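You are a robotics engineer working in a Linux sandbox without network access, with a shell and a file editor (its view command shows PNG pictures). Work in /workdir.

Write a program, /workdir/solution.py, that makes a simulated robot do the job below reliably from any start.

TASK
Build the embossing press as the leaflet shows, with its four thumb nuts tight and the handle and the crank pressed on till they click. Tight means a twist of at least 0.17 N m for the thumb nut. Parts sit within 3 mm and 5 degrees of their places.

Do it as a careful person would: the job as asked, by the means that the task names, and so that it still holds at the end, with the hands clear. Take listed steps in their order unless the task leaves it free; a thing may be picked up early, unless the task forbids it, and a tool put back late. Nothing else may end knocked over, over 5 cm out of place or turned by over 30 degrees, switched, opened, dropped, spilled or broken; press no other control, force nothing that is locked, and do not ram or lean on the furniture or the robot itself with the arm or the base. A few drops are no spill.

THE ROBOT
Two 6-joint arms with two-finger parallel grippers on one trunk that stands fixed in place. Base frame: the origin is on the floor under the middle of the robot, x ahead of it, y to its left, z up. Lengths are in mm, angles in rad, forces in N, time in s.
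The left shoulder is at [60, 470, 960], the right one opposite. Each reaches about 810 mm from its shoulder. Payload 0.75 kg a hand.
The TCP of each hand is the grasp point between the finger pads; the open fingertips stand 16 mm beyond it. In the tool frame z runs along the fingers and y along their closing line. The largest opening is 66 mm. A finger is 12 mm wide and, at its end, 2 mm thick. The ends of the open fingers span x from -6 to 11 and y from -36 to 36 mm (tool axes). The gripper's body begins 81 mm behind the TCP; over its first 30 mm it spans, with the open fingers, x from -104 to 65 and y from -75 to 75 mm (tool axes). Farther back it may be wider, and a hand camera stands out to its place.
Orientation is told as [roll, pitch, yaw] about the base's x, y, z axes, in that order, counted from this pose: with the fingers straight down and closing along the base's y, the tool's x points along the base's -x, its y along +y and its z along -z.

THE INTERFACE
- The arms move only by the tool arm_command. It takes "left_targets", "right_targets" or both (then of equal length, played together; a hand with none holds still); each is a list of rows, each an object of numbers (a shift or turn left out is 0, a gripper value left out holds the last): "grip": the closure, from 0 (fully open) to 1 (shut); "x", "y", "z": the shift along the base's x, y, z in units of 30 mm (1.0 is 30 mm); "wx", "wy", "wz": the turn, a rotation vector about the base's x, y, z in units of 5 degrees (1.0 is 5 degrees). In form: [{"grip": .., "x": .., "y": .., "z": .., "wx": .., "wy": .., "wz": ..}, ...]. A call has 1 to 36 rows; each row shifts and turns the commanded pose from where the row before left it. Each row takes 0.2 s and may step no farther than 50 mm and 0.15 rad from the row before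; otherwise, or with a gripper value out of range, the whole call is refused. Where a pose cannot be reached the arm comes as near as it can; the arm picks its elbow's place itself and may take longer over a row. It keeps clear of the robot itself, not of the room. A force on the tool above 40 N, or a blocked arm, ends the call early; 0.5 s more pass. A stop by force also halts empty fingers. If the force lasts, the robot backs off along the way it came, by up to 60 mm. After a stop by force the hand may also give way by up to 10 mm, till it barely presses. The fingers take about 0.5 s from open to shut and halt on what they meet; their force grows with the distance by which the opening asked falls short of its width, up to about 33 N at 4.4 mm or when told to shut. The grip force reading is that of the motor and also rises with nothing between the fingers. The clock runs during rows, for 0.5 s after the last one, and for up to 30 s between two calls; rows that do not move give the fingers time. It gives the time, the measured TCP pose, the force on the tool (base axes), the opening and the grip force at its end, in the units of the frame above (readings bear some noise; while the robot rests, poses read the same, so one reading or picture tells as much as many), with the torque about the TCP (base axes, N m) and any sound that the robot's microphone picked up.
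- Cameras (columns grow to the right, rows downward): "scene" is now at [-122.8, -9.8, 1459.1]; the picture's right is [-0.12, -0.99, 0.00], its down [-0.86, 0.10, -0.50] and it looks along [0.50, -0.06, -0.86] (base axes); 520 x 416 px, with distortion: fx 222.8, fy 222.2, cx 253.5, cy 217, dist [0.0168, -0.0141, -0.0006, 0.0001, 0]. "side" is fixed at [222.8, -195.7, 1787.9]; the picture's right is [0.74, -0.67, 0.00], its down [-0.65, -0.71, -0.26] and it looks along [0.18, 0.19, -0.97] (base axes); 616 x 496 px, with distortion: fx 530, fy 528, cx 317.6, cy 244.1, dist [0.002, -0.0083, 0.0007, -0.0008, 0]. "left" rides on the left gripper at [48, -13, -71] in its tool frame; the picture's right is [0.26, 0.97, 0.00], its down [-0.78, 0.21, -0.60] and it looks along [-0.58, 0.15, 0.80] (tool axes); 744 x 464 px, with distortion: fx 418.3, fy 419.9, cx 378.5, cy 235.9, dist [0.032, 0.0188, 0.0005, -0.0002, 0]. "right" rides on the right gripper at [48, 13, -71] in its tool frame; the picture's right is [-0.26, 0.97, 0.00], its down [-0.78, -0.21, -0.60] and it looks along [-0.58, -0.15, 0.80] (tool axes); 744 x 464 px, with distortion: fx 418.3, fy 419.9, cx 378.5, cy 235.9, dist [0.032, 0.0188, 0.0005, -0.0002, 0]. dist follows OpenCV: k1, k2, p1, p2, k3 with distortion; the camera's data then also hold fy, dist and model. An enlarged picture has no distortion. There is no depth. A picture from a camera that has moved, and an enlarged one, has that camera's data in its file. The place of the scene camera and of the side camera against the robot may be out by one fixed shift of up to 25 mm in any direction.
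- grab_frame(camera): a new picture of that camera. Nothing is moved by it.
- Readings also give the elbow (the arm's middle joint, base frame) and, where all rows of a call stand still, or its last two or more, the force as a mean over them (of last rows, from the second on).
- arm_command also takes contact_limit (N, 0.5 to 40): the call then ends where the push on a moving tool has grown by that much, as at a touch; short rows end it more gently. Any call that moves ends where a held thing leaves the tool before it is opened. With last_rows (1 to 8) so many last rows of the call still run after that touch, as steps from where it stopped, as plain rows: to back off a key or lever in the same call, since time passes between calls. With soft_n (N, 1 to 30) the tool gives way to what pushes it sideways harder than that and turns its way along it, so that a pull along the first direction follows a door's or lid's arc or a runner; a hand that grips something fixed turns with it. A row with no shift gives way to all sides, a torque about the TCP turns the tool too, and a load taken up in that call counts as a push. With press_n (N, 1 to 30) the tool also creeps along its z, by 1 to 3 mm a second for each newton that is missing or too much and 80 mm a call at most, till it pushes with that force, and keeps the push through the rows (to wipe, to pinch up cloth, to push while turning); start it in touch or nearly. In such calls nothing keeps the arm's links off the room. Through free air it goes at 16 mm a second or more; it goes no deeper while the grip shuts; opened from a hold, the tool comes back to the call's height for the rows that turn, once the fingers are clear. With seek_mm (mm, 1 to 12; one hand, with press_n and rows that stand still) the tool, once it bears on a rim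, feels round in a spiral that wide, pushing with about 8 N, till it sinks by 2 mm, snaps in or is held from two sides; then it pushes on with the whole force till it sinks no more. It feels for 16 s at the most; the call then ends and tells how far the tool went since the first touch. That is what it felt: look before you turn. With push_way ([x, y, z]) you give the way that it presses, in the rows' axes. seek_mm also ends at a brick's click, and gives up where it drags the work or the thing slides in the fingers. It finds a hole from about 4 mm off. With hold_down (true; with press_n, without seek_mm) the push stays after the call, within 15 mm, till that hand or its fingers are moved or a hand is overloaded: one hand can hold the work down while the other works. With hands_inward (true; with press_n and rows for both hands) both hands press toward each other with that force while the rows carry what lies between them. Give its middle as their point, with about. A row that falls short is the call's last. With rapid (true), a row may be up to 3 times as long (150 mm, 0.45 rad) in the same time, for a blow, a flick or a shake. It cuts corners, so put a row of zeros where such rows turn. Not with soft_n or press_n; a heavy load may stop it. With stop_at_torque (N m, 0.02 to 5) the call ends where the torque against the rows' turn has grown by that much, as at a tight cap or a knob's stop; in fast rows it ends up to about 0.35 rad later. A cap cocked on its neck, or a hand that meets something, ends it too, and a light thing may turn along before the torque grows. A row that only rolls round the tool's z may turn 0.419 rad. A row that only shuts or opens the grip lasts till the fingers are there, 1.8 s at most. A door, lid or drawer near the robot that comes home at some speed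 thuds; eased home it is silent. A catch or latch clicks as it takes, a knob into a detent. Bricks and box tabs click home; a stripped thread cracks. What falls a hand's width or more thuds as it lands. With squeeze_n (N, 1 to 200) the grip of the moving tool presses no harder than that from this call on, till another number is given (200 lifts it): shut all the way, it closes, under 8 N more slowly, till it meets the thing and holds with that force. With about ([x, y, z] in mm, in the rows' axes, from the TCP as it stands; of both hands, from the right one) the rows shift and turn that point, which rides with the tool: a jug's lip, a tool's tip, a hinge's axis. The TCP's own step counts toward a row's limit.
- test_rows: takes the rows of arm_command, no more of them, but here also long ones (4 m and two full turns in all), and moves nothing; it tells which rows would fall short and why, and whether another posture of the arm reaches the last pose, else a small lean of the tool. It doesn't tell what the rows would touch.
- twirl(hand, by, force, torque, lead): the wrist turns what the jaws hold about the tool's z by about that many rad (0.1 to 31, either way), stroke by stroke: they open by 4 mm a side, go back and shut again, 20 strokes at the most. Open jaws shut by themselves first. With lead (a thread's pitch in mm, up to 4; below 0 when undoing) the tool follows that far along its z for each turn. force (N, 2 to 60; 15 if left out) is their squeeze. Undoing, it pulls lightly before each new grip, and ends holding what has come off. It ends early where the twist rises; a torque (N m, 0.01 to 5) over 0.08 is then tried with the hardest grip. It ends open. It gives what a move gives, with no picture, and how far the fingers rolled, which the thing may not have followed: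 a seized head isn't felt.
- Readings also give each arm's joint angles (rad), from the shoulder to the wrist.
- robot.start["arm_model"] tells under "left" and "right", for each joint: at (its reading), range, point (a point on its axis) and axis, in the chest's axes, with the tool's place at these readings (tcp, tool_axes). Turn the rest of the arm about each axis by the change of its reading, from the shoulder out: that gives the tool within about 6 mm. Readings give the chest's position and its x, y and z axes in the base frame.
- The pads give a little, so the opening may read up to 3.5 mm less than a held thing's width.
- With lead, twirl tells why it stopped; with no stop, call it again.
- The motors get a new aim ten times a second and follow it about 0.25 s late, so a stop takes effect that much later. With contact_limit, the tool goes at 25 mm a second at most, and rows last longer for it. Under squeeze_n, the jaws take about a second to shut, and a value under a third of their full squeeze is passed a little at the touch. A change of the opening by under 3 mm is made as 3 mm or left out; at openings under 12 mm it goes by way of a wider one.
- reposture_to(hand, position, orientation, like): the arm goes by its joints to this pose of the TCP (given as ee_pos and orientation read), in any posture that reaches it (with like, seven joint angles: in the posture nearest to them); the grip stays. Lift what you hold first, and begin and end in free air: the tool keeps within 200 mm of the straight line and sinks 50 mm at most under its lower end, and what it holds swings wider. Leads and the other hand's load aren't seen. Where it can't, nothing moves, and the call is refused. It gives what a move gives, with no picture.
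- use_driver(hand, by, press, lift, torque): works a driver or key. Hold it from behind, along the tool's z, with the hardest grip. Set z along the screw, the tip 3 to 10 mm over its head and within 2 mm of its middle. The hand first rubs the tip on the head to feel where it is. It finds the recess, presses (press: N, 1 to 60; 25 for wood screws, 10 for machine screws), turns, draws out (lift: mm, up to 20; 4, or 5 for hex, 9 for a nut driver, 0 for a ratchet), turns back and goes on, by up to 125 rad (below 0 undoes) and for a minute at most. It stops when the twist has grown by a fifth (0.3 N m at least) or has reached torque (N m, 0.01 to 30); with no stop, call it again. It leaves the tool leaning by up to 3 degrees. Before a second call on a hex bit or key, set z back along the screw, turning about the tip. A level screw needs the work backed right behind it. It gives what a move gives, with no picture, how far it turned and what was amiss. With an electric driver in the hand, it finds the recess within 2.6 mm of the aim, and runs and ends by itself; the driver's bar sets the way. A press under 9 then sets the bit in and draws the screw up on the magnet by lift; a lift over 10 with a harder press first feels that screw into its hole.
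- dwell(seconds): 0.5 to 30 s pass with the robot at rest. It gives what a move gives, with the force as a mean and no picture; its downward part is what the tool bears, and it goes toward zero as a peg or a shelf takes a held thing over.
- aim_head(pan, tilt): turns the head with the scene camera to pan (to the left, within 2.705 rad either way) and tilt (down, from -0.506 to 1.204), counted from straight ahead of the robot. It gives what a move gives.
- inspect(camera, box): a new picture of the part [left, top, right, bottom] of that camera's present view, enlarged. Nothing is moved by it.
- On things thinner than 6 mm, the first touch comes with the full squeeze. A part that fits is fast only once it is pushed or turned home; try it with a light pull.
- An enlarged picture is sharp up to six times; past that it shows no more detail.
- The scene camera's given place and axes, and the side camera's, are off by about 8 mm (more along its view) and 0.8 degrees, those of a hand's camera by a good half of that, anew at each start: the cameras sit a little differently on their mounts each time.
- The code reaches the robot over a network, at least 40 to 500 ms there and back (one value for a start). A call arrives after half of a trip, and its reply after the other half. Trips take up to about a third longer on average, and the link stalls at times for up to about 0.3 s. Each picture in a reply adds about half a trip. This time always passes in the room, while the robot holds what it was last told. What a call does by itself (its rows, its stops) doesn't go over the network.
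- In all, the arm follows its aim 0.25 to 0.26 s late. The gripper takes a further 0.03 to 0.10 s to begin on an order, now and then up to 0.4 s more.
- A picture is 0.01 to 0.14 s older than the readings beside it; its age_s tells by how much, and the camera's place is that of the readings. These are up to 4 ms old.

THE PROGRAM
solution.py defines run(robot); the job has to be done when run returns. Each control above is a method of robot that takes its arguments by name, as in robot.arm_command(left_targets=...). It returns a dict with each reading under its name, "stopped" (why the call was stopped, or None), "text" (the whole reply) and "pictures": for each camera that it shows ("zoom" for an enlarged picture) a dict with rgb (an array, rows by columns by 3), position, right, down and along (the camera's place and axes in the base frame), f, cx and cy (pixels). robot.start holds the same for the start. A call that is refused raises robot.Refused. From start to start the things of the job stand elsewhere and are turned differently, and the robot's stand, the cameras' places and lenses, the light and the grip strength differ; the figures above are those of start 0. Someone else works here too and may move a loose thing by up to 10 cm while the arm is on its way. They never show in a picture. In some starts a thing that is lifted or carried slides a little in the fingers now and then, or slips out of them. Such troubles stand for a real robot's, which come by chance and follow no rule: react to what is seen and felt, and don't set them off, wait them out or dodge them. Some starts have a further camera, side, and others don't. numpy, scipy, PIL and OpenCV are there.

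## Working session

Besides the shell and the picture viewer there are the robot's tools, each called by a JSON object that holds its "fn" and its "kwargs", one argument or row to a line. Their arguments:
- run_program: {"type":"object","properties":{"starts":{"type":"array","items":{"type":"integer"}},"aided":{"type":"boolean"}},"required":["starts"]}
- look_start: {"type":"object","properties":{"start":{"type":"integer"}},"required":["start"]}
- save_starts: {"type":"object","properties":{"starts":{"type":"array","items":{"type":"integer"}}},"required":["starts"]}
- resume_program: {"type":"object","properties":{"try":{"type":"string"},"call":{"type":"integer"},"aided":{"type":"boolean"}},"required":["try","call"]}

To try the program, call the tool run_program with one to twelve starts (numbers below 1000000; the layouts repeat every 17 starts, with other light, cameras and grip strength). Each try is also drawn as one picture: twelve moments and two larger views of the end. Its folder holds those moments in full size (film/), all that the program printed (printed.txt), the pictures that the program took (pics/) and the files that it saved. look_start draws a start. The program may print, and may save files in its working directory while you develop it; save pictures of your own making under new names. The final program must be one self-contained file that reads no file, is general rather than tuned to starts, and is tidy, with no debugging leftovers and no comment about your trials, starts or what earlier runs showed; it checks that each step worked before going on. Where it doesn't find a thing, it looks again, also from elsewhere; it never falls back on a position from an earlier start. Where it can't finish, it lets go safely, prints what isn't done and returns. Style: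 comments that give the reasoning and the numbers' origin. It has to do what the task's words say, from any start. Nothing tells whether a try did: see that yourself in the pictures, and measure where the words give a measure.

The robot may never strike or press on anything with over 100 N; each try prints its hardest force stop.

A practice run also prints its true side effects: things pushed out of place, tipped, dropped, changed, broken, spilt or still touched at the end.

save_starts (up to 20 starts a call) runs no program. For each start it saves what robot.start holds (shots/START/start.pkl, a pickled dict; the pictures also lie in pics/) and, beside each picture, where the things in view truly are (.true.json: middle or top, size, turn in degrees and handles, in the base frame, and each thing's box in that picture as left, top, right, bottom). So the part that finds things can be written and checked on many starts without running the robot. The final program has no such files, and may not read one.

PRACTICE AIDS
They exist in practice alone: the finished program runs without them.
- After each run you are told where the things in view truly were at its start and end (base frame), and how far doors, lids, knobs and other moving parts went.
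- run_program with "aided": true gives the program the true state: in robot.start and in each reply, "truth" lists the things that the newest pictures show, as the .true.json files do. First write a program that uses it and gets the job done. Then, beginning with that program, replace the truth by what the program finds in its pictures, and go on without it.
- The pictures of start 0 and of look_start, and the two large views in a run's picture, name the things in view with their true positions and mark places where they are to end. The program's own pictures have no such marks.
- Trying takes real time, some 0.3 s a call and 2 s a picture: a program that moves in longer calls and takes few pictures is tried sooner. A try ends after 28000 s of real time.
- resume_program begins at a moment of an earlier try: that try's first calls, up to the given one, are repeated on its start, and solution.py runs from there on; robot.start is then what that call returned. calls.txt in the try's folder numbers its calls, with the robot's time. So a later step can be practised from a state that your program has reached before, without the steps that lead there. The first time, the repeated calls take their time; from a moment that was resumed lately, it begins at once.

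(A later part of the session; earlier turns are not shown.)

```bash
cd /workdir && cat src/c_vision.py src/d_chain.py src/e_belief.py
```

```text
# ----------------------------------------------------------------------------------------------
# Vision: a shape's edges are projected into a picture and drawn onto the picture's edges.
# ----------------------------------------------------------------------------------------------

# Brightness and two colour differences. A shadow changes only the first, so it weighs less.
TONES = np.array([[0.25, 0.25, 0.25], [1, -1, 0], [0.45, 0.45, -0.9]], np.float32)
# The way in which those three change where a part of each colour ends.
LEAVING = {"teal": (0, 1, 0), "red": (0, -1, 0), "black": (0.7, 0, 0), "white": (-0.7, 0, 0), "steel": (0, 0, 0),
           "bronze": (0, 0, -0.6), "yellow": (0, 0, -0.8), "brass": (0, 0, -0.8), "wood": (0, 0, -0.5)}


class Pinhole:
    def __init__(self, T, f, centre, size):
        self.T, self.f, self.centre, self.size = T, f, np.array(centre, float), np.array(size)

    @property
    def eye(self):
        return self.T[:3, 3]

    def project(self, points):
        local = (np.asarray(points, float) - self.eye) @ self.T[:3, :3]
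        return self.centre + self.f * local[..., :2] / np.maximum(local[..., 2:], 1.0)

    def on_level(self, pixels, z):
        rays = (np.asarray(pixels) - self.centre) / self.f @ self.T[:3, :2].T + self.T[:3, 2]
        return self.eye + rays * (z - self.eye[2]) / np.minimum(rays[..., 2:], -1e-3)

    def inside(self, pixels, border=4):
        return ((pixels > border) & (pixels < self.size - 1 - border)).all(-1)


class View(Pinhole):
    """An enlarged (so undistorted) picture, with the camera's pose as far as it is known."""

    def __init__(self, picture, T):
        super().__init__(T, picture["f"], (picture["cx"], picture["cy"]), picture["rgb"].shape[1::-1])
        self.rgb = np.ascontiguousarray(picture["rgb"])
        # Changes are taken relative to the level midway across an edge, so that edges in the shade
        # count like lit ones and none is shifted. The 14 grey levels keep the grain of dark areas down.
        smooth = cv2.GaussianBlur(self.rgb.astype(np.float32), (0, 0), 1.0)
        patch = np.ones((11, 11), np.uint8)
        level = cv2.blur((cv2.dilate(smooth, patch) + cv2.erode(smooth, patch)) / 2, (5, 5)) + 14
        self.slopes = [cv2.transform(cv2.Sobel(smooth, cv2.CV_32F, *order, scale=1 / 8) / level, TONES)
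                       for order in ((1, 0), (0, 1))]
        self.faint = 1.3 * np.median(norm(self.slopes[0][::3, ::3])) + 0.003      # above the picture's grain
        self._ridges, self._tints = {}, {}

    def ridges(self, cell):
        """For 8 directions, how clearly an edge runs near each cell of that many pixels (0 to 1)."""
        if cell not in self._ridges:
            gx, gy = self.slopes
            xx, xy, yy = (gx * gx).sum(2), (gx * gy).sum(2), (gy * gy).sum(2)
            floor = 3 * np.median(xx + yy)
            maps = []
            for angle in np.arange(8) * np.pi / 8:
                across = np.maximum((xx - yy) * np.cos(2 * angle) + 2 * xy * np.sin(2 * angle) - 0.6 * (xx + yy), 0)
                clear = (across / (across + 0.4 * (floor + 0.008 ** 2))).astype(np.float32)
                clear = cv2.dilate(cv2.blur(clear, (3, 3)), np.ones((cell | 1, cell | 1), np.uint8))
                maps.append(cv2.GaussianBlur(clear[::cell, ::cell], (0, 0), 0.7))
            self._ridges[cell] = np.array(maps)
        return self._ridges[cell]

    def tint(self, colour):
        """How much each pixel is of that colour, from -1 to 1. The bounds lie between the kit's
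        colours as they cluster in hue and saturation; brightness counts against the picture's median."""
        if not self._tints:
            smooth = cv2.GaussianBlur(self.rgb, (0, 0), 0.8).astype(np.float32) / 255
            h, s, v = cv2.split(cv2.cvtColor(smooth, cv2.COLOR_RGB2HSV))
            h, v = wrap(h - 140, 360) + 140, v / np.median(v)
            warm = (np.abs(h - 28) < 8) & (s > 0.3) & (s < 0.72)
            wood = np.clip(np.median(s[warm]), 0.42, 0.62) if warm.mean() > 0.03 else 0.52
            grey, yellow = ramp(s, 0.42, 0.25), ramp(h + 22 * s, 50, 54) * ramp(h, 70, 62) * ramp(s, 0.3, 0.42)
            shaded_teal = ramp(np.abs(h - 125), 85, 65) * ramp(s, 0.1, 0.2) * ramp(v, 0.7, 0.55)    # lit by the wood
            patch = np.ones((45, 45), np.uint8)     # wider than a small part
            around = np.maximum(cv2.morphologyEx(v, cv2.MORPH_CLOSE, patch), 0.9)
            self._tints = {
                "red": ramp(np.abs(h - 2), 16, 10) * ramp(s, 0.3, 0.5), "yellow": yellow, "brass": yellow,
                "teal": ramp(np.abs(h - 178), 40, 25) * ramp(s, 0.2, 0.32) + shaded_teal,
                "wood": cv2.morphologyEx(ramp(np.abs(h - 28), 11, 7) * ramp(s, 0.27, 0.38), cv2.MORPH_CLOSE, patch),
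                "bronze": ramp(h, 10, 16) * ramp(h + 22 * s, 53, 49) * ramp(s, wood + 0.07, wood + 0.19),
                "black": ramp(v / around, 0.62, 0.42) * ramp(s, 0.55, 0.35) * ramp(s * v, 0.24, 0.16),
                "white": grey * ramp(v, 0.95, 1.2), "steel": ramp(s, wood, wood - 0.15)}
        return np.minimum(2 * self._tints[colour] - 1, 1).astype(np.float32)


def ramp(values, zero, one):
    return np.clip((values - zero) / (one - zero), 0, 1)


def camera_pose(picture):
    u, _, vt = np.linalg.svd(np.array([picture["right"], picture["down"], picture["along"]], float).T)
    return pose(picture["position"], u @ vt)


class Outline:
    """The edge samples of a shape at pose T that the view should show."""

    def __init__(self, view, solids, T, screens=(), most=700):
        edges = np.concatenate([s.edges for s in solids])
        owners = np.concatenate([np.full(len(s.edges), i) for i, s in enumerate(solids)])
        eye = apply(inv(T), view.eye)
        axis, tangent, n1, n2 = (edges[:, i:i + 3] for i in (0, 3, 6, 9))
        sight = unit(eye - axis)
        face1, face2 = (n1 * sight).sum(1), (n2 * sight).sum(1)
        is_round = norm(n1) == 0
        crease = (face1 > 0.05) & (face2 > 0.05)
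        outward = unit(np.cross(tangent, sight))
        outward[(outward * (n1 + n2)).sum(1) < 0] *= -1
        points = axis + edges[:, 12:] * np.where(crease[:, None], unit(n1 + n2), outward)
        keep = (is_round | (face1 > 0.05) | (face2 > 0.05)) & (np.abs((tangent * sight).sum(1)) < 0.97)
        keep &= ~(crease & (edges[:, 12] > 0.9))        # a well rounded crease shows no sharp line
        keep &= view.inside(view.project(apply(T, points)))
        index = np.flatnonzero(keep)
        index = index[~hidden(solids, points[index], eye, owners[index])]
        if screens:
            index = index[~hidden(screens, apply(T, points[index]), view.eye, margin=0.2)]
        if len(index) > most:
            index = index[np.linspace(0, len(index) - 1, most).astype(int)]
        self.points, self.tangents, self.outward = points[index], tangent[index], outward[index]
        self.owners = owners[index]
        self.expected = np.array([LEAVING[s.colour] for s in solids])[self.owners] * ~crease[index, None]

    def seen(self, view, T):
        """World points, their pixels, and the edges' outward normals in the picture."""
        world = apply(T, self.points)
        pixels = view.project(world)
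        along = unit(view.project(world + 0.1 * self.tangents @ T[:3, :3].T) - pixels)
        normals = np.c_[-along[:, 1], along[:, 0]]
        out = view.project(world + 0.1 * self.outward @ T[:3, :3].T) - pixels
        normals[(normals * out).sum(1) < 0] *= -1
        return world, pixels, normals


def best_shift(view, pixels, normals, reach, cell):
    """The shift in pixels, within reach, that lays the outline best on edges; and its score."""
    maps = view.ridges(cell)
    n = int(np.ceil(reach / cell))
    padded = np.pad(maps, ((0, 0), (n, n + 1), (n, n + 1)))
    windows = np.lib.stride_tricks.sliding_window_view(padded, (2 * n + 1, 2 * n + 1), axis=(1, 2))
    use = view.inside(pixels, 0)
    cells = np.round(pixels[use] / cell).astype(int)
    ways = np.round(np.arctan2(normals[use, 1], normals[use, 0]) * 8 / np.pi).astype(int) % 8
    score = windows[ways, cells[:, 1], cells[:, 0]].sum(0) / max(len(pixels), 1)
    rows, columns = np.mgrid[-n:n + 1, -n:n + 1]
    score = score * (1 - 0.12 * (rows ** 2 + columns ** 2) / max(n, 1) ** 2)    # of equals, the nearer
    row, column = np.unravel_index(score.argmax(), score.shape)
    return cell * np.array([column - n, row - n], float), score[row, column]


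def edge_candidates(view, pixels, normals, reach, expected):
    """The strongest edges across each sample: their offsets in pixels and their clearness (0 to 1)."""
    offsets = np.arange(-reach - 1, reach + 2)
    along = np.c_[-normals[:, 1], normals[:, 0]]
    change = 0
    for side in (-3, -1, 1, 3):
        line = ((pixels + side * along)[:, None] + offsets[None, :, None] * normals[:, None]).astype(np.float32)
        for slopes, share in zip(view.slopes, normals.T):
            change = change + cv2.remap(slopes, line, None, cv2.INTER_LINEAR) * share[:, None, None] / 4
    plain = norm(change)
    fitting = np.maximum((change * expected[:, None]).sum(2), 0)
    slope = 0.7 * plain + 2.5 * fitting
    before, here, after = slope[:, :-2], slope[:, 1:-1], slope[:, 2:]
    peaks = np.where((here >= before) & (here > after), here, 0)
    top = np.argsort(-peaks, axis=1)[:, :4]
    before, here, after, peaks, strength = (np.take_along_axis(a, top, 1)
                                            for a in (before, here, after, peaks, plain[:, 1:-1]))
    found = top - reach + np.clip(0.5 * (after - before) / np.maximum(2 * here - before - after, 1e-9), -0.5, 0.5)
    clearness = strength ** 2 / (strength ** 2 + view.faint ** 2) * (peaks / np.maximum(peaks[:, :1], 1e-9)) ** 0.7
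    return found, clearness


def pixel_jacobian(view, world, normals, origin):
    """How far each sample moves across its edge, in pixels, for a step of the shape."""
    local = (world - view.eye) @ view.T[:3, :3]
    gradient = np.c_[normals, -(normals * local[:, :2]).sum(1) / local[:, 2]] * view.f / local[:, 2:]
    gradient = gradient @ view.T[:3, :3].T
    return np.c_[gradient, np.cross(world - origin, gradient)]


class Fit:
    """A fitted pose, the information that the picture gave on it, and how well edges were found."""

    def __init__(self, T, information=None, hits=(), owners=()):
        self.T = T
        self.information = np.zeros((6, 6)) if information is None else information
        self.hits, self.owners = np.asarray(hits), np.asarray(owners)
        self.quality = float(np.sum(hits) / max(len(hits), 25))


def refine(view, solids, T, prior, cov, screens=(), doubt=None):
    """Robust Gauss-Newton from T, held toward the prior pose with its covariance.

    Each sample weighs the edges near it by how far the doubt about the pose lets it stray. The
    doubt shrinks from round to round, so the clear edges decide first and the crowded ones later.
    """
    stiffness = np.linalg.inv(cov)
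    doubt = cov if doubt is None else doubt
    for rounds in (4, 4, 4):
        outline = Outline(view, solids, T, screens)
        count = len(outline.points)
        if count < 12:
            return Fit(T)
        world, start, normals = outline.seen(view, T)
        J = pixel_jacobian(view, world, normals, T[:3, 3])
        reach = int(np.clip(2 * np.sqrt(((J @ doubt) * J).sum(1).max()) + 3, 5, 36))
        found, clearness = edge_candidates(view, start, normals, reach, outline.expected)
        # Neighbouring samples share their errors, so all of them together count as 40 at most.
        trust = min(1.0, 40 / count)
        for _ in range(rounds):
            world = apply(T, outline.points)
            J = pixel_jacobian(view, world, normals, T[:3, 3])
            slack = 0.8 + 0.1 * view.f / norm(world - view.eye)[:, None]     # the shapes are good to 0.1 mm
            width2 = np.minimum(((J @ doubt) * J).sum(1), reach ** 2 / 2)[:, None] + slack ** 2
            miss = found - ((view.project(world) - start) * normals).sum(1)[:, None]
            belief = clearness ** 2 * np.exp(-0.5 * miss ** 2 / width2)
            total = belief.sum(1) + 1e-9
            residual = (belief * miss).sum(1) / total
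            scatter = (belief * miss ** 2).sum(1) / total
            weight = trust * total / (total + 0.15) / (0.3 * slack[:, 0] ** 2 + 0.1 * width2[:, 0] + 0.5 * scatter)
            information = J.T @ (J * weight[:, None])
            after = np.linalg.inv(information + stiffness)
            T = stepped(T, after @ (J.T @ (weight * residual) + stiffness @ step_between(T, prior)))
            doubt = 0.5 * (doubt + after)
    hits = (np.minimum(1.6 * clearness, 1) * np.exp(-0.25 * (miss / slack) ** 2)).max(1)
    return Fit(T, information, hits, outline.owners)


def rough_fit(view, solids, T, screens, reach):
    """The shift in pixels, within reach mm, that lays a shape on edges; how finely it is known; its score."""
    scale = view.f / ((apply(T, middle_of(solids)) - view.eye) @ view.T[:3, 2])
    cell = int(np.clip(round(max(reach * scale / 14, 0.6 * scale)), 2, 8))
    outline = Outline(view, solids, T, screens, most=300)
    if len(outline.points) < 12:
        return np.zeros(2), cell, 0.0
    shift, score = best_shift(view, *outline.seen(view, T)[1:], reach * scale, cell)
    return shift, cell + 0.5 * scale, score


def locate(view, solids, prior, cov, screens=(), reach=None, keep=2):
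    """Fit a shape, searching round its prior pose as widely as the doubt about it asks."""
    middle = apply(prior, middle_of(solids))
    size = norm(apply(prior, corners_of(solids)) - middle).max()
    deviation = np.sqrt(np.diag(cov))
    # The likeliest shift in space for a given shift in the picture, and the doubt about the depth that is left.
    A = np.array([view.project(middle + way) - view.project(middle) for way in np.eye(3)]).T
    gain = cov[:3, :3] @ A.T @ np.linalg.inv(A @ cov[:3, :3] @ A.T + np.eye(2))
    depth = np.sqrt(np.trace(cov[:3, :3] - gain @ A @ cov[:3, :3]))
    # Guesses lie so close that from one to the next the outline turns by 6 mm or grows by 3 %.
    pitches = np.r_[0.03 * norm(middle - view.eye), [np.clip(6 / size, 3 * DEG, 13 * DEG)] * 3]
    counts = np.minimum(2.2 * np.r_[depth, deviation[3:]] / pitches + 0.3, (1, 2, 2, 5)).astype(int)
    guesses = []
    for steps in itertools.product(*[range(-count, count + 1) for count in counts]):
        if norm(steps / (counts + 0.6)) <= 1:
            away, *vector = steps * pitches
            T = pose(middle + away * unit(middle - view.eye), rot(vector)) @ shifted(prior, -middle)
            shift, fineness, score = rough_fit(view, solids, T, screens, reach or 1.5 + 3 * deviation[:3].max())
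            guesses.append((score, shifted(T, gain @ shift)))
    guesses.sort(key=lambda guess: -guess[0])
    pinned = A @ np.c_[np.eye(3), -skew(middle - prior[:3, 3])] / fineness
    doubt = np.linalg.inv(np.linalg.inv(cov) + pinned.T @ pinned + np.linalg.inv(spread(pitches[0], pitches[0], 4, 4)))
    fits = [refine(view, solids, T, prior, cov, screens, doubt) for score, T in guesses[:keep] if score > 0]
    return max(fits, key=lambda fit: fit.quality, default=Fit(prior))


def stencil(view, solids, T, corner, shape):
    """A window of the picture in which each pixel tells which solid shows there, counted from 1."""
    labels = np.zeros(shape, np.uint8)
    eye = apply(inv(T), view.eye)
    for index in np.argsort([-norm(s.middle - eye) - s.reach for s in solids]):
        outline = cv2.convexHull((8 * (view.project(apply(T, solids[index].corners)) - corner)).astype(np.int32))
        cv2.fillConvexPoly(labels, outline, int(index) + 1, shift=3)
    return labels


class Colours:
    """A view's colours; pixels that known things cover speak neither for nor against a shape."""

    BORDER = 250

    def __init__(self, view, screens):
        self.view, self.maps = view, {}
        self.free = np.ones(view.size[::-1], bool)
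        for first in range(0, len(screens), 200):
            self.free &= stencil(view, screens[first:first + 200], np.eye(4), 0, self.free.shape) == 0

    def match(self, solids, T, reach=0):
        """Slide a shape level by up to reach pixels till its colours fill it and end at its outline.
        Gives the score (1 is perfect, an even surface gets a third at best) and the pose."""
        view = self.view
        pixels = view.project(apply(T, corners_of(solids)))
        low, high = pixels.min(0).astype(int) - 6, pixels.max(0).astype(int) + 7
        if (low - reach < -self.BORDER).any() or (high + reach > view.size + self.BORDER).any():
            return -1.0, T
        labels = stencil(view, solids, T, low, (high - low)[::-1])
        rim = cv2.dilate(labels, np.ones((9, 9), np.uint8)) * (labels == 0)
        (left, top), (right, bottom) = low - reach + self.BORDER, high + reach + self.BORDER
        score = 0
        for colour in {s.colour for s in solids}:
            if colour not in self.maps:
                self.maps[colour] = np.pad(view.tint(colour) * self.free, self.BORDER)
            has = np.array([0] + [s.colour == colour for s in solids], np.float32)
            kernel = has[labels] / (1.5 * np.count_nonzero(labels)) - has[rim] / (3 * np.count_nonzero(rim))
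            score = score + cv2.matchTemplate(self.maps[colour][top:bottom, left:right], kernel.astype(np.float32),
                                              cv2.TM_CCORR)
        _, best, _, at = cv2.minMaxLoc(score)
        middle = apply(T, corners_of(solids).mean(0))
        return best, shifted(T, view.on_level(view.project(middle) + at - reach, middle[2]) - middle)

    def patches(self, colour, size, allowed, most):
        """Pixels at which a patch of the colour, about size pixels across, stands out."""
        share = (self.view.tint(colour) + 1) / 2 * self.free
        inner, outer = int(0.7 * size) | 1, int(2.2 * size) | 1
        standing = (cv2.blur(share, (inner, inner)) - 0.8 * cv2.blur(share, (outer, outer))) * allowed
        for _ in range(most):
            _, best, _, at = cv2.minMaxLoc(standing)
            if best < 0.2:
                break
            yield np.array(at)
            cv2.circle(standing, at, int(0.8 * size), 0, -1)


# ----------------------------------------------------------------------------------------------
# Kinematics.
# ----------------------------------------------------------------------------------------------

MOVING = [0, 1, 3, 4, 5, 6]         # of the seven joints in the readings, the third is rigid
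DOWN = np.diag([-1.0, 1.0, -1.0])   # the tool's axes at the orientation [0, 0, 0]


def spun(axis, angles, vectors):
    """Vectors turned about one axis, each by its angle."""
    along = (vectors @ axis)[..., None] * axis
    return along + (vectors - along) * np.cos(angles)[..., None] - vectors @ skew(axis) * np.sin(angles)[..., None]


def angle_about(axis, a, b):
    return np.arctan2(-(a @ skew(axis) * b).sum(-1), (a * b).sum(-1) - (a @ axis) * (b @ axis))


class Chain:
    """An arm as its model tells: a turntable, a shoulder, an elbow, and a wrist whose three axes meet."""

    def __init__(self, model, chest):
        self.at = np.array(model["at"])[MOVING]
        self.low, self.high = np.array(model["range"])[MOVING].T
        self.points = np.array(model["point"])[MOVING] + chest
        self.axes = unit(np.array(model["axis"])[MOVING])
        u, _, vt = np.linalg.svd(np.array(model["tool_axes"]).T)
        self.tool = pose(np.array(model["tcp"]) + chest, u @ vt)
        self.shoulder, self.elbow, self.wrist = self.points[[1, 2, 4]]
        self.wrist_in_tool = apply(inv(self.tool), self.wrist)

    def links(self, q):
        """The tool's pose, and a point and the axis of each joint."""
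        R, t, points, axes = np.eye(3), np.zeros(3), [], []
        for point, axis, angle in zip(self.points, self.axes, q - self.at):
            points.append(R @ point + t)
            axes.append(R @ axis)
            R = R @ rot(axis * angle)
            t = points[-1] - R @ point
        return pose(t, R) @ self.tool, np.array(points), np.array(axes)

    def pose(self, q):
        return self.links(q)[0]

    def jacobian(self, q):
        T, points, axes = self.links(q)
        return np.c_[np.cross(axes, T[:3, 3] - points), axes].T

    def solve(self, T, zeros=0.0):
        """The angles for one pose or many, with the elbow up and the forearm not rolled right over;
        and the room (rad) that each posture has to a joint's end, a stretched elbow or a straight wrist."""
        a = self.axes
        upper, fore = self.elbow - self.shoulder, self.wrist - self.elbow
        goal = T[..., :3, :3] @ self.wrist_in_tool + T[..., :3, 3] - self.shoulder
        cosine = (norm(goal) ** 2 - upper @ upper - fore @ fore) / (2 * norm(upper) * norm(fore))
        swing = angle_about(a[0], upper + fore, goal)
        bend = np.arccos(np.clip(cosine, -1, 1)) - angle_about(a[2], upper, fore)
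        lift = angle_about(a[1], upper + spun(a[2], bend, fore), spun(a[0], -swing, goal))
        across, along = (spun(a[2], -bend, spun(a[1], -lift, spun(a[0], -swing, T[..., :3, :3] @ (axis @ self.tool[:3, :3]))))
                         for axis in a[4:])
        pitch = np.arccos(np.clip(along @ a[3], -1, 1)) - np.arccos(a[3] @ a[5])
        twist = angle_about(a[3], spun(a[4], pitch, a[5]), along)
        roll = angle_about(a[5], a[4], spun(a[4], -pitch, spun(a[3], -twist, across)))
        q = wrap(self.at + np.stack([swing, lift, bend, twist, pitch, roll], -1))
        q = np.where(np.abs(q[..., 3:4]) < 2, q, q * (1, 1, 1, 1, -1, 1) + (0, 0, 0, np.pi, 0, np.pi))
        straight, q = np.minimum(q[..., 2] - 0.2, np.abs(q[..., 4]) - 0.12), wrap(q - zeros)
        room = np.minimum(np.minimum(q - self.low, self.high - q).min(-1), straight)
        return q, np.where(cosine < 1, room, -1)


# ----------------------------------------------------------------------------------------------
# What is known about where things are: one Kalman filter over the arms' errors, the cameras'
# mounts and the parts' poses. So every look at a part also calibrates the arm that looks.
# ----------------------------------------------------------------------------------------------

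def lever(offset):
    """Turns a step about one point into the same motion about the point that far from it."""
    A = np.eye(6)
    A[:3, 3:] = -skew(offset)
    return A


class Thing:
    """A part or a camera. Its pose is kept in the axes of its holder: an arm, a part, or the room."""

    def __init__(self, kind, local, holder=None):
        self.kind, self.local, self.holder = kind, local, holder
        self.solids = SHAPES.get(kind, [])
        self.slot, self.lost = None, False

    @property
    def frame(self):
        return np.eye(4) if self.holder is None else self.holder.T

    @property
    def T(self):
        return self.frame @ self.local

    @property
    def body(self):
        return placed(self.solids, self.T)

    @property
    def corners(self):
        return apply(self.T, corners_of(self.solids))

    @property
    def middle(self):
        return apply(self.T, middle_of(self.solids))

    def motion(self, point):
        return lever(point - self.T[:3, 3]) @ np.kron(np.eye(2), self.frame[:3, :3])

    def correct(self, step):
        self.local = stepped(self.local, step)


class Belief:
    def __init__(self):
        self.items = []
        self.cov = np.zeros((0, 0))

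    def add(self, item, cov):
        item.slot = np.arange(len(cov)) + len(self.cov)
        self.cov = np.pad(self.cov, (0, len(cov)))
        self.items.append(item)
        self.loosen(item.slot, cov)
        return item

    def loosen(self, slot, cov):
        self.cov[np.ix_(slot, slot)] += cov

    def unsettle(self, thing, cov):
        """The thing may have moved by about that much (room axes)."""
        self.loosen(thing.slot, in_axes(thing.frame.T, cov))

    def forget(self, slot, cov):
        self.cov[slot] = self.cov[:, slot] = 0
        self.loosen(slot, cov)

    def put(self, thing, T, cov, holder=None):
        """The thing is now at T, give or take cov (room axes), and moves with that holder."""
        thing.holder = holder
        thing.local = inv(thing.frame) @ T
        self.forget(thing.slot, in_axes(thing.frame.T, cov))

    def sensitivity(self, thing, other):
        """How the thing's pose, as seen from the other, changes with all the unknowns."""
        H = np.zeros((6, len(self.cov)))
        point = thing.T[:3, 3]
        for sign, link in ((1, thing), (-1, other)):
            while link is not None and link.slot is not None:
                H[:, link.slot] += sign * link.motion(point)
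                link = link.holder
        return H

    def doubt(self, thing, other):
        H = self.sensitivity(thing, other)
        return H @ self.cov @ H.T + spread(0.02, 0.02, 0.01, 0.01)

    def learn(self, thing, camera, fit):
        """Take in a fit that was made with doubt(thing, camera) as its prior."""
        H, doubt = self.sensitivity(thing, camera), self.doubt(thing, camera)
        gain = self.cov @ H.T @ np.linalg.inv(doubt)
        left = np.linalg.inv(np.linalg.inv(doubt) + fit.information)
        self.cov -= gain @ (doubt - left) @ gain.T
        self.cov = (self.cov + self.cov.T) / 2
        seen = inv(camera.T) @ fit.T
        for _ in range(2):      # the second round makes up for the first being linear
            change = gain @ step_between(thing.T, camera.T @ seen)
            self.cov += np.diag((0.05 * change) ** 2)
            for item in self.items:
                if change[item.slot].any():
                    item.correct(change[item.slot])
```

```bash
cd /workdir && cat src/f_arm.py src/g_sight.py src/h_survey.py
```

```text
# ----------------------------------------------------------------------------------------------
# The arms.
# ----------------------------------------------------------------------------------------------

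# A joint stops this far (rad) short of its aim, and sags by this much for each mm that its load
# stands out. Both come from comparing aims with readings; the rest is learnt move by move.
FRICTION = np.array([2.7, 13.2, 7.6, 3.0, 3.8, 2.5]) / 1e3
SAG = np.array([0, 4.3, 2.8, 3.0, 1.0, 0]) / 1e5
SCATTER = np.array([1.3, 3.0, 4.5, 2.0, 3.5, 2.5]) / 1e3
STIFFNESS = np.array([50, 265, 190, 55, 37, 9.5]) * 1e3      # N mm a rad, from the joints' lag under load
ROW_UNITS = np.array([30, 30, 30, 5 * DEG, 5 * DEG, 5 * DEG])
WIDEST, FULL_SQUEEZE = 66.0, 200


class Trouble(Exception):
    """A step didn't work out; whoever asked for it may try another way."""


class NoWay(Trouble):
    """A move wasn't begun, for lack of reach or room."""


class Arm:
    """One arm. Postures q are in the terms of the readings; poses T are true ones.

    The filter's unknowns are the joints' zero errors, the error of the arm's stand, and the
    rounding of the present readings.
    """

    holder = None

    def __init__(self, robot, name, belief):
        self.robot, self.name, self.belief = robot, name, belief
        self.side = 1 if name == "left" else -1
        self.chain = Chain(robot.start["arm_model"][name], robot.start["chest position"])
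        self.zeros, self.rounding, self.stand = np.zeros(6), np.zeros(6), np.eye(4)
        # The task gives 2 to 6 degrees at the tool; pictures show that most of it is in the wrist.
        belief.add(self, np.diag(np.r_[[0.012] * 3, [0.04] * 3, [5] * 3, [0.008] * 3, [0] * 6] ** 2))
        self.q, self.squeeze, self.busy, self.clicks = self.chain.at, None, False, 0
        self.held, self.width = None, 0.0       # the part in the fingers, and their opening on it
        self.read(robot.start)
        self.lose_aim()
        self.align()

    def pose_at(self, q):
        return self.stand @ self.chain.pose(q + self.zeros + self.rounding)

    def postures(self, T):
        """The postures that put the tool at these poses, and the room that each has."""
        return self.chain.solve(inv(self.stand) @ T, self.zeros + self.rounding)

    def reaches(self, T, room=0.03):
        return self.postures(T)[1].min() > room

    def motion(self, point):
        joints = np.kron(np.eye(2), self.stand[:3, :3]) @ self.chain.jacobian(self.q + self.zeros)
        joints = lever(point - self.T[:3, 3]) @ joints
        return np.c_[joints, lever(point - self.chain.shoulder), joints]

    def correct(self, change):
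        self.zeros, self.rounding = self.zeros + change[:6], self.rounding + change[12:]
        shoulder = pose(self.chain.shoulder)
        self.stand = stepped(shoulder, change[6:12]) @ inv(shoulder) @ self.stand
        self.T = self.pose_at(self.q)

    def read(self, reply):
        axes = Rotation.from_euler("xyz", reply[self.name + "_orientation"]).as_matrix() @ DOWN
        q = np.array(reply[self.name + "_joint angles"])[MOVING]
        # The pose is given more finely than the angles, so they are trimmed to it.
        miss = step_between(self.chain.pose(q), pose(reply[self.name + "_ee_pos"], axes))
        q = q + np.clip(np.linalg.lstsq(self.chain.jacobian(q), miss, rcond=None)[0], -0.01, 0.01)
        moved = np.abs(q - self.q)
        if moved.max() > 3e-4:
            # Encoder steps are 1.5 mrad; what the links flex by changes slowly with the posture.
            self.rounding = np.zeros(6)
            self.belief.forget(self.slot[12:], np.eye(6) * 0.0007 ** 2)
            self.belief.loosen(self.slot[:6], np.eye(6) * 0.0012 ** 2 * min(norm(moved), 1))
        self.q, self.T = q, self.pose_at(q)
        self.opening = reply[self.name + "_gripper_width"]
        self.force = np.array(reply[self.name + "_ft_force"])
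        self.twist = np.array(reply[self.name + "_wrist_torque"]) @ -axes[:, 2]
        self.reply = reply

    def sag(self, q):
        T, points, axes = self.chain.links(q)
        loads = np.array([points[4]] * 3 + [T[:3, 3]] * 3)
        return SAG * np.cross(axes, loads - points)[:, 2]

    def lose_aim(self):
        self.aim, self.aligned = self.chain.pose(self.q), False
        self.bias, self.bias_doubt = np.zeros(6), 9 * SCATTER ** 2

    def align(self):
        """Rows count from the commanded pose, which no reading tells; a move by the joints sets it anew."""
        aim = self.chain.pose(self.q + self.sag(self.q))
        position, angles = aim[:3, 3].round(1), Rotation.from_matrix(aim[:3, :3] @ DOWN).as_euler("xyz").round(3)
        with suppress(Trouble):     # it is refused too near to things, and then waits for another time
            self.call("reposture_to", hand=self.name, position=position.tolist(), orientation=angles.tolist(),
                      like=self.reply[self.name + "_joint angles"])
            self.aim = pose(position, Rotation.from_euler("xyz", angles).as_matrix() @ DOWN)
            self.bias, self.bias_doubt, self.aligned = np.zeros(6), 4 * SCATTER ** 2, True

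    def call(self, control, **arguments):
        try:
            self.read(getattr(self.robot, control)(**arguments))
        except self.robot.Refused as refusal:
            raise Trouble(f"the {self.name} arm refused: {refusal}") from None
        self.clicks += "click" in self.reply["text"]
        if self.reply["stopped"]:
            self.lose_aim()         # a stop makes the measured pose the commanded one
            raise Trouble(self.reply["stopped"])

    def send(self, aims, opening=None, **options):
        """Play rows that lead through these aims of the joints."""
        rows, reached, aim = [], [], self.aim
        for q in aims:
            whole = step_between(aim, self.chain.pose(q))
            count = int(max(norm(whole[:3]) / 48, norm(whole[3:]) / 0.145)) + 1
            step = np.r_[np.round(whole[:3] / count, 1), np.round(whole[3:] / count, 4)]    # as the robot rounds
            for _ in range(count):
                aim = stepped(aim, step)
                reached.append(aim)
                rows.append(dict(zip(("x", "y", "z", "wx", "wy", "wz"), (step / ROW_UNITS).tolist())))
        if opening is not None:
            rows[0]["grip"] = float(np.clip(1 - opening / WIDEST, 0, 1))
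        for first in range(0, len(rows), 36):
            self.call("arm_command", **{self.name + "_targets": rows[first:first + 36]}, **options)
            self.aim = reached[first:first + 36][-1]

    def play(self, path, free=True, push=ORIGIN, **options):
        """Follow postures, aiming ahead by each joint's friction and by its lag under the push (N).
        A joint that isn't to move is aimed at the middle of its dead band, where friction holds it."""
        path = np.array([self.q] * 3 + list(path))
        ways = np.clip((path[3:] - path[:-3]) / 0.002, -1, 1)
        ways = np.where(np.abs(path[3:] - path[2:-1]) > 0.002, np.sign(path[3:] - path[2:-1]), ways)
        self.send([q + self.sag(q) + self.bias + way * FRICTION + push @ self.chain.jacobian(q)[:3] / STIFFNESS
                   for q, way in zip(path[3:], ways)], **options)
        if free:        # what is left over in free air is the arm's own error
            self.bias_doubt += SCATTER ** 2 * (0.1 + 3 * min(norm(path[-1] - path[0]), 1))
            gain = np.abs(ways[-1]) * self.bias_doubt / (self.bias_doubt + SCATTER ** 2)
            self.bias = np.clip(self.bias + gain * (path[-1] - self.q), -0.03, 0.03)
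            self.bias_doubt *= 1 - gain

    def relax(self):
        self.play([self.q], free=False)

    def line(self, goal, start=None, pitch=12.0, room=0.0):
        """Postures along the straight way to a pose, about pitch mm apart; None if out of reach."""
        start = self.T if start is None else start
        whole = step_between(start, goal)
        count = int(max(norm(whole[:3]), 200 * norm(whole[3:])) / pitch) + 1
        path, rooms = self.postures(np.array([stepped(start, whole * i / count) for i in range(count + 1)]))
        return list(path[1:]) if rooms[1:].min() > room and np.abs(np.diff(path, axis=0)).max() < 1 else None

    def slide(self, goal, pitch=12.0, **options):
        path = self.line(goal, pitch=pitch, room=-0.1)
        if path is None:
            raise NoWay(f"the {self.name} arm doesn't reach")
        self.play(path, **options)

    def miss(self, goal):
        """How far off the tool is, in mm; a turn counts as it shows 40 mm from the TCP."""
        step = step_between(self.T, goal)
        return max(norm(step[:3] * (1, 1, 0.7)), 40 * norm(step[3:]))

    def settle(self, goal, within, tries=5):
        for _ in range(tries):
            if self.miss(goal) < within:
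                break
            self.slide(goal)

    def grip(self, opening, squeeze=None):
        options = {} if squeeze in (None, self.squeeze) else {"squeeze_n": squeeze}
        self.squeeze = squeeze or self.squeeze
        row = {"grip": float(np.clip(1 - opening / WIDEST, 0, 1))}
        self.call("arm_command", **{self.name + "_targets": [row, row]}, **options)


# ----------------------------------------------------------------------------------------------
# Looking at things.
# ----------------------------------------------------------------------------------------------

TABLE = 740.0       # heights count from the table's top; a different stand shows as an error of the arms
STILL = np.zeros((6, 6))
GROUND = ("table", "tray", "small parts' tray")


class Camera(Thing):
    def __init__(self, robot, name, picture, local, holder=None):
        super().__init__(name, local, holder)
        self.robot = robot
        self.f, self.centre = picture["f"], np.array([picture["cx"], picture["cy"]])
        self.size = np.array(picture["rgb"].shape[1::-1])

    def look(self, points=None, margin=6.0):
        """An enlarged picture that holds the points with a margin (mm), or else the whole view."""
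        low, high = np.zeros(2), self.size
        if points is not None:
            local = apply(inv(self.T), points)
            depth = np.maximum(local[:, 2:], 20)
            low = np.clip(self.centre + self.f * ((local[:, :2] - margin) / depth).min(0), 0, self.size)
            high = np.clip(self.centre + self.f * ((local[:, :2] + margin) / depth).max(0), 0, self.size)
        extent = self.size * np.clip(((high - low) / self.size).max(), 1 / 6, 1)    # sharp up to six times
        corner = np.clip((low + high - extent) / 2, 0, self.size - extent)
        reply = self.robot.inspect(camera=self.kind, box=[int(v) for v in np.r_[corner, corner + extent]])
        view = View(reply["pictures"]["zoom"], self.T)
        view.camera = self
        return view


def near_sight(view, solids, corners):
    """Those solids that come near the line of sight to a shape with these corners."""
    middle = corners.mean(0)
    reach = norm(corners - middle).max() + 15
    sight = np.linspace(view.eye, middle, 40)
    return [s for s in solids if norm(sight - s.middle).min() < reach + s.reach]


class Sight:
    """The robot's arms and cameras, and the parts that it knows of."""

    def __init__(self, robot):
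        self.robot, self.belief, self.parts = robot, Belief(), []
        self.arms = [Arm(robot, name, self.belief) for name in ("left", "right")]
        for arm in self.arms:
            picture = robot.start["pictures"][arm.name]
            mount = inv(arm.T) @ camera_pose(picture)
            arm.camera = self.belief.add(Camera(robot, arm.name, picture, mount, arm), spread(5, 5, 0.7, 0.7))
            arm.fingers = self.belief.add(Thing("fingers", np.eye(4), arm), spread(0.05, 0.05, 0.05, 0.05))

    def in_front(self, view, thing):
        """All that is known and could hide the thing from this view's camera."""
        solids = [s for arm in self.arms if thing is not arm.fingers for s in placed(fingers(arm.opening), arm.T)]
        solids += [s for arm in self.arms if view.camera is not arm.camera for s in placed(PALM, arm.T)]
        solids += [s for part in self.parts if part is not thing and part.kind not in GROUND for s in part.body]
        return [s for s in solids if (s.middle - view.eye) @ view.T[:3, 2] > 15]

    def screens(self, view, thing):
        return near_sight(view, self.in_front(view, thing), thing.corners)

    def fit(self, view, thing):
        view.T = view.camera.T
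        return locate(view, thing.solids, thing.T, self.belief.doubt(thing, view.camera), self.screens(view, thing))

    def see(self, view, thing, *moves, mover=None, least=0.55):
        """Find the thing near where it should be, and learn from that. Tells whether it is there.

        The moves are covariances of ever larger shifts that it (or the mover that carries it) may
        have made. A right fit finds some 80 % of the edges; below that the next one is tried.
        """
        before, best, cov = self.belief.cov, None, None
        for move in moves or [STILL]:
            self.belief.cov = before.copy()
            self.belief.unsettle(mover or thing, move)
            fit = self.fit(view, thing)
            if best is None or fit.quality > best.quality + 0.05:
                best, cov = fit, self.belief.cov
            if best.quality > 0.78 or len(fit.hits) < 40:
                break
        self.belief.cov = cov if best.quality >= least else before
        if best.quality >= least:
            self.belief.learn(thing, view.camera, best)
        return best.quality >= least


# ----------------------------------------------------------------------------------------------
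# Finding things whose place isn't known: colour patches suggest places, the outline in colour
# picks the likely turns, and the edges decide.
# ----------------------------------------------------------------------------------------------

# The colour by which a kind is spotted, and about how wide (mm) that patch is.
MARKS = {"base": ("teal", 130), "tray": ("wood", 250), "frame": ("teal", 40), "guard": ("red", 35),
         "bridge": ("teal", 65), "feed plate": ("white", 50), "brass roller": ("brass", 35),
         "steel roller": ("white", 16), "crank": ("red", 18), "block": ("bronze", 32), "nut": ("yellow", 23),
         "handle": ("black", 24), "pad": ("black", 24)}
RAISED = {"bridge": 9, "steel roller": 1, "brass roller": 1}      # by their holders on the tray
WORKPLACE = np.array([(x, y, TABLE) for x in (220, 830) for y in (-640, 600)])     # as far as the arms reach


class Survey(Sight):
    def __init__(self, robot):
        super().__init__(robot)
        self.head = self.base = self.table = None
        self.trays = []

    def on_table(self, points, margin=0.0):
        inside = ((points[..., :2] > WORKPLACE[0, :2]) & (points[..., :2] < WORKPLACE[-1, :2])).all(-1)
        return inside if self.table is None else inside & (apply(inv(self.table.T), points)[..., 0] > margin)

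    def ground(self, points):
        """The height of what lies under these points, and whether that is one plain surface."""
        for tray_ in self.trays:
            local = apply(inv(tray_.T), points)[:, :2]
            beyond = (np.abs(local) - (155, 130)).max(1)
            if beyond.min() < 3:
                plain = beyond.max() < -6 and all(norm(local - s.middle[:2]).min() > 15 for s in tray_.solids[5:])
                return TABLE + TRAY_FLOOR * (beyond < 0).mean(), plain
        return TABLE, True

    def leeway(self, solids, T, across, yaw):
        """The doubt about a shape that lies at about T. On a rim or holder it may be 4 mm higher at one end."""
        corners = apply(T, corners_of(solids))
        if solids[0].colour == "wood" or self.ground(corners)[1]:
            return spread(across, 0.3, 0.2, yaw)
        return spread(across, 3, 4 / norm(corners - corners.mean(0)).max() / DEG, yaw)

    def search(self, view, kind, count, rests=1, thing=None):
        """Poses at which the view shows a thing of this kind that isn't known yet, with scores up to 2."""
        view.T = view.camera.T
        colour, width = MARKS[kind]
        solids = SHAPES[kind] + [s for p in self.parts if thing and p.holder is thing for s in placed(p.solids, p.local)]
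        screens = self.in_front(view, thing)
        colours = Colours(view, screens)
        floor = view.on_level(np.mgrid[:view.size[0], :view.size[1]].T, TABLE + 10)
        scale = view.f / norm(floor[view.size[1] // 2, view.size[0] // 2] - view.eye)
        mark = corners_of([s for s in solids if s.colour == colour])
        reach = int(0.8 * scale * norm(mark - mark.mean(0)).max())
        found = []
        for pixel in colours.patches(colour, width * scale, self.on_table(floor, -10), count + 4):
            guesses = []
            level = self.ground(floor[None, pixel[1], pixel[0]])[0]
            level += RAISED.get(kind, 0) * (level > TABLE)
            for up in RESTS.get(kind, [Z])[:rests]:
                period = 360 / len(LIKE.get(kind, [0])) if abs(up[2]) == 1 else 360
                for yaw in np.arange(0, period, 30 if period < 90 else 7.5) * DEG:
                    T = resting(kind, up, Z * level, yaw)
                    spot = apply(T, mark.mean(0))
                    guesses.append(colours.match(solids, shifted(T, view.on_level(pixel, spot[2]) - spot), reach))
            guesses.sort(key=lambda guess: -guess[0])
            guesses = [guess for guess in guesses[:40] if guess[0] > max(0.38, guesses[0][0] - 0.15)]
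            if guesses:
                near = near_sight(view, screens, apply(guesses[0][1], corners_of(solids)))
                guesses.sort(key=lambda guess: -guess[0] - 2 * rough_fit(view, solids, guess[1], near, 6)[2])
                found.append(max((self.weigh(view, colours, solids, T, near) for _, T in guesses[:2 + rests]),
                                 key=lambda weighed: weighed[0]))
        return found

    def weigh(self, view, colours, solids, T, screens):
        """Fit a guess to the edges, and score it by edges and colours."""
        doubt = self.leeway(solids, T, 5, 3) + self.belief.doubt(Thing(None, T), view.camera)
        fit = locate(view, solids, T, doubt, screens, 6)
        return fit.quality + colours.match(solids, fit.T)[0], fit.T, T

    def best_found(self, views, kind, count, rests=1, thing=None):
        """Of what the views show, the best few that don't overlap: each with its view, fit and guess."""
        found = [(score, view, T, guess) for view in views for score, T, guess in self.search(view, kind, count, rests, thing)]
        chosen = []
        for score, view, T, guess in sorted(found, key=lambda f: -f[0]):
            if score > (1.25 if kind in ("nut", "feed plate") else 1.1) and all(gap(SHAPES[kind], T, cloud(placed(SHAPES[kind], c[1]), 3)) > 3
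                                    or norm(T[:3, 3] - c[1][:3, 3]) > 0.8 * MARKS[kind][1] for c in chosen):
                chosen.append((view, T, guess))
        return chosen[:count]

    def adopt(self, thing, view, T, guess):
        """Take a found pose for the thing, and learn from the view about both the thing and the camera."""
        doubt = self.leeway(thing.solids, guess, 60, 20)
        self.belief.put(thing, guess, doubt)
        doubt = self.belief.doubt(thing, view.camera)
        fit = refine(view, thing.solids, T, guess, doubt, self.screens(view, thing), spread(1, 1, 1, 1))
        fit.T = view.camera.T @ inv(view.T) @ fit.T
        self.belief.learn(thing, view.camera, fit)
        return thing

    def new_part(self, kind, T=np.eye(4), cov=np.eye(6)):
        self.parts.append(self.belief.add(Thing(kind, T), cov))
        return self.parts[-1]

    def of_kind(self, kind):
        return [part for part in self.parts if part.kind == kind]

    def take_stock(self, views, wanted, rests=1):
        """Find the wanted things that aren't known yet."""
        for kind, count in wanted.items():
            missing = count - len(self.of_kind(kind))
            if missing > 0:
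                for found in self.best_found(views, kind, missing, max(rests, 2 * (kind == "handle"))):
                    self.adopt(self.new_part(kind), *found)

    def furniture(self, tiles, wide):
        """Find the two trays, and from them the table's near edge and the leaflet behind them."""
        self.take_stock(tiles, {"tray": 2})
        self.trays = sorted(self.of_kind("tray"), key=lambda t: -t.T[1, 3])
        if len(self.trays) < 2:
            raise Trouble("the trays aren't both in sight")
        for tray_ in self.trays:
            tray_.local = flat_pose(*tray_.T[:3, 3], wrap(yaw_of(tray_.T), np.pi))
        self.trays[0].kind = "small parts' tray"
        self.trays[0].solids = SHAPES[self.trays[0].kind]
        between = pose(np.mean([t.T[:3, 3] for t in self.trays], axis=0))
        self.table = self.new_part("table", shifted(between, -X * 205), spread(12, 0.01, 0.01, 1))
        self.see(tiles[1], self.table)
        self.see(wide, self.new_part("leaflet", shifted(between, X * 220), spread(25, 0.1, 0.1, 4)), least=0.35)
```

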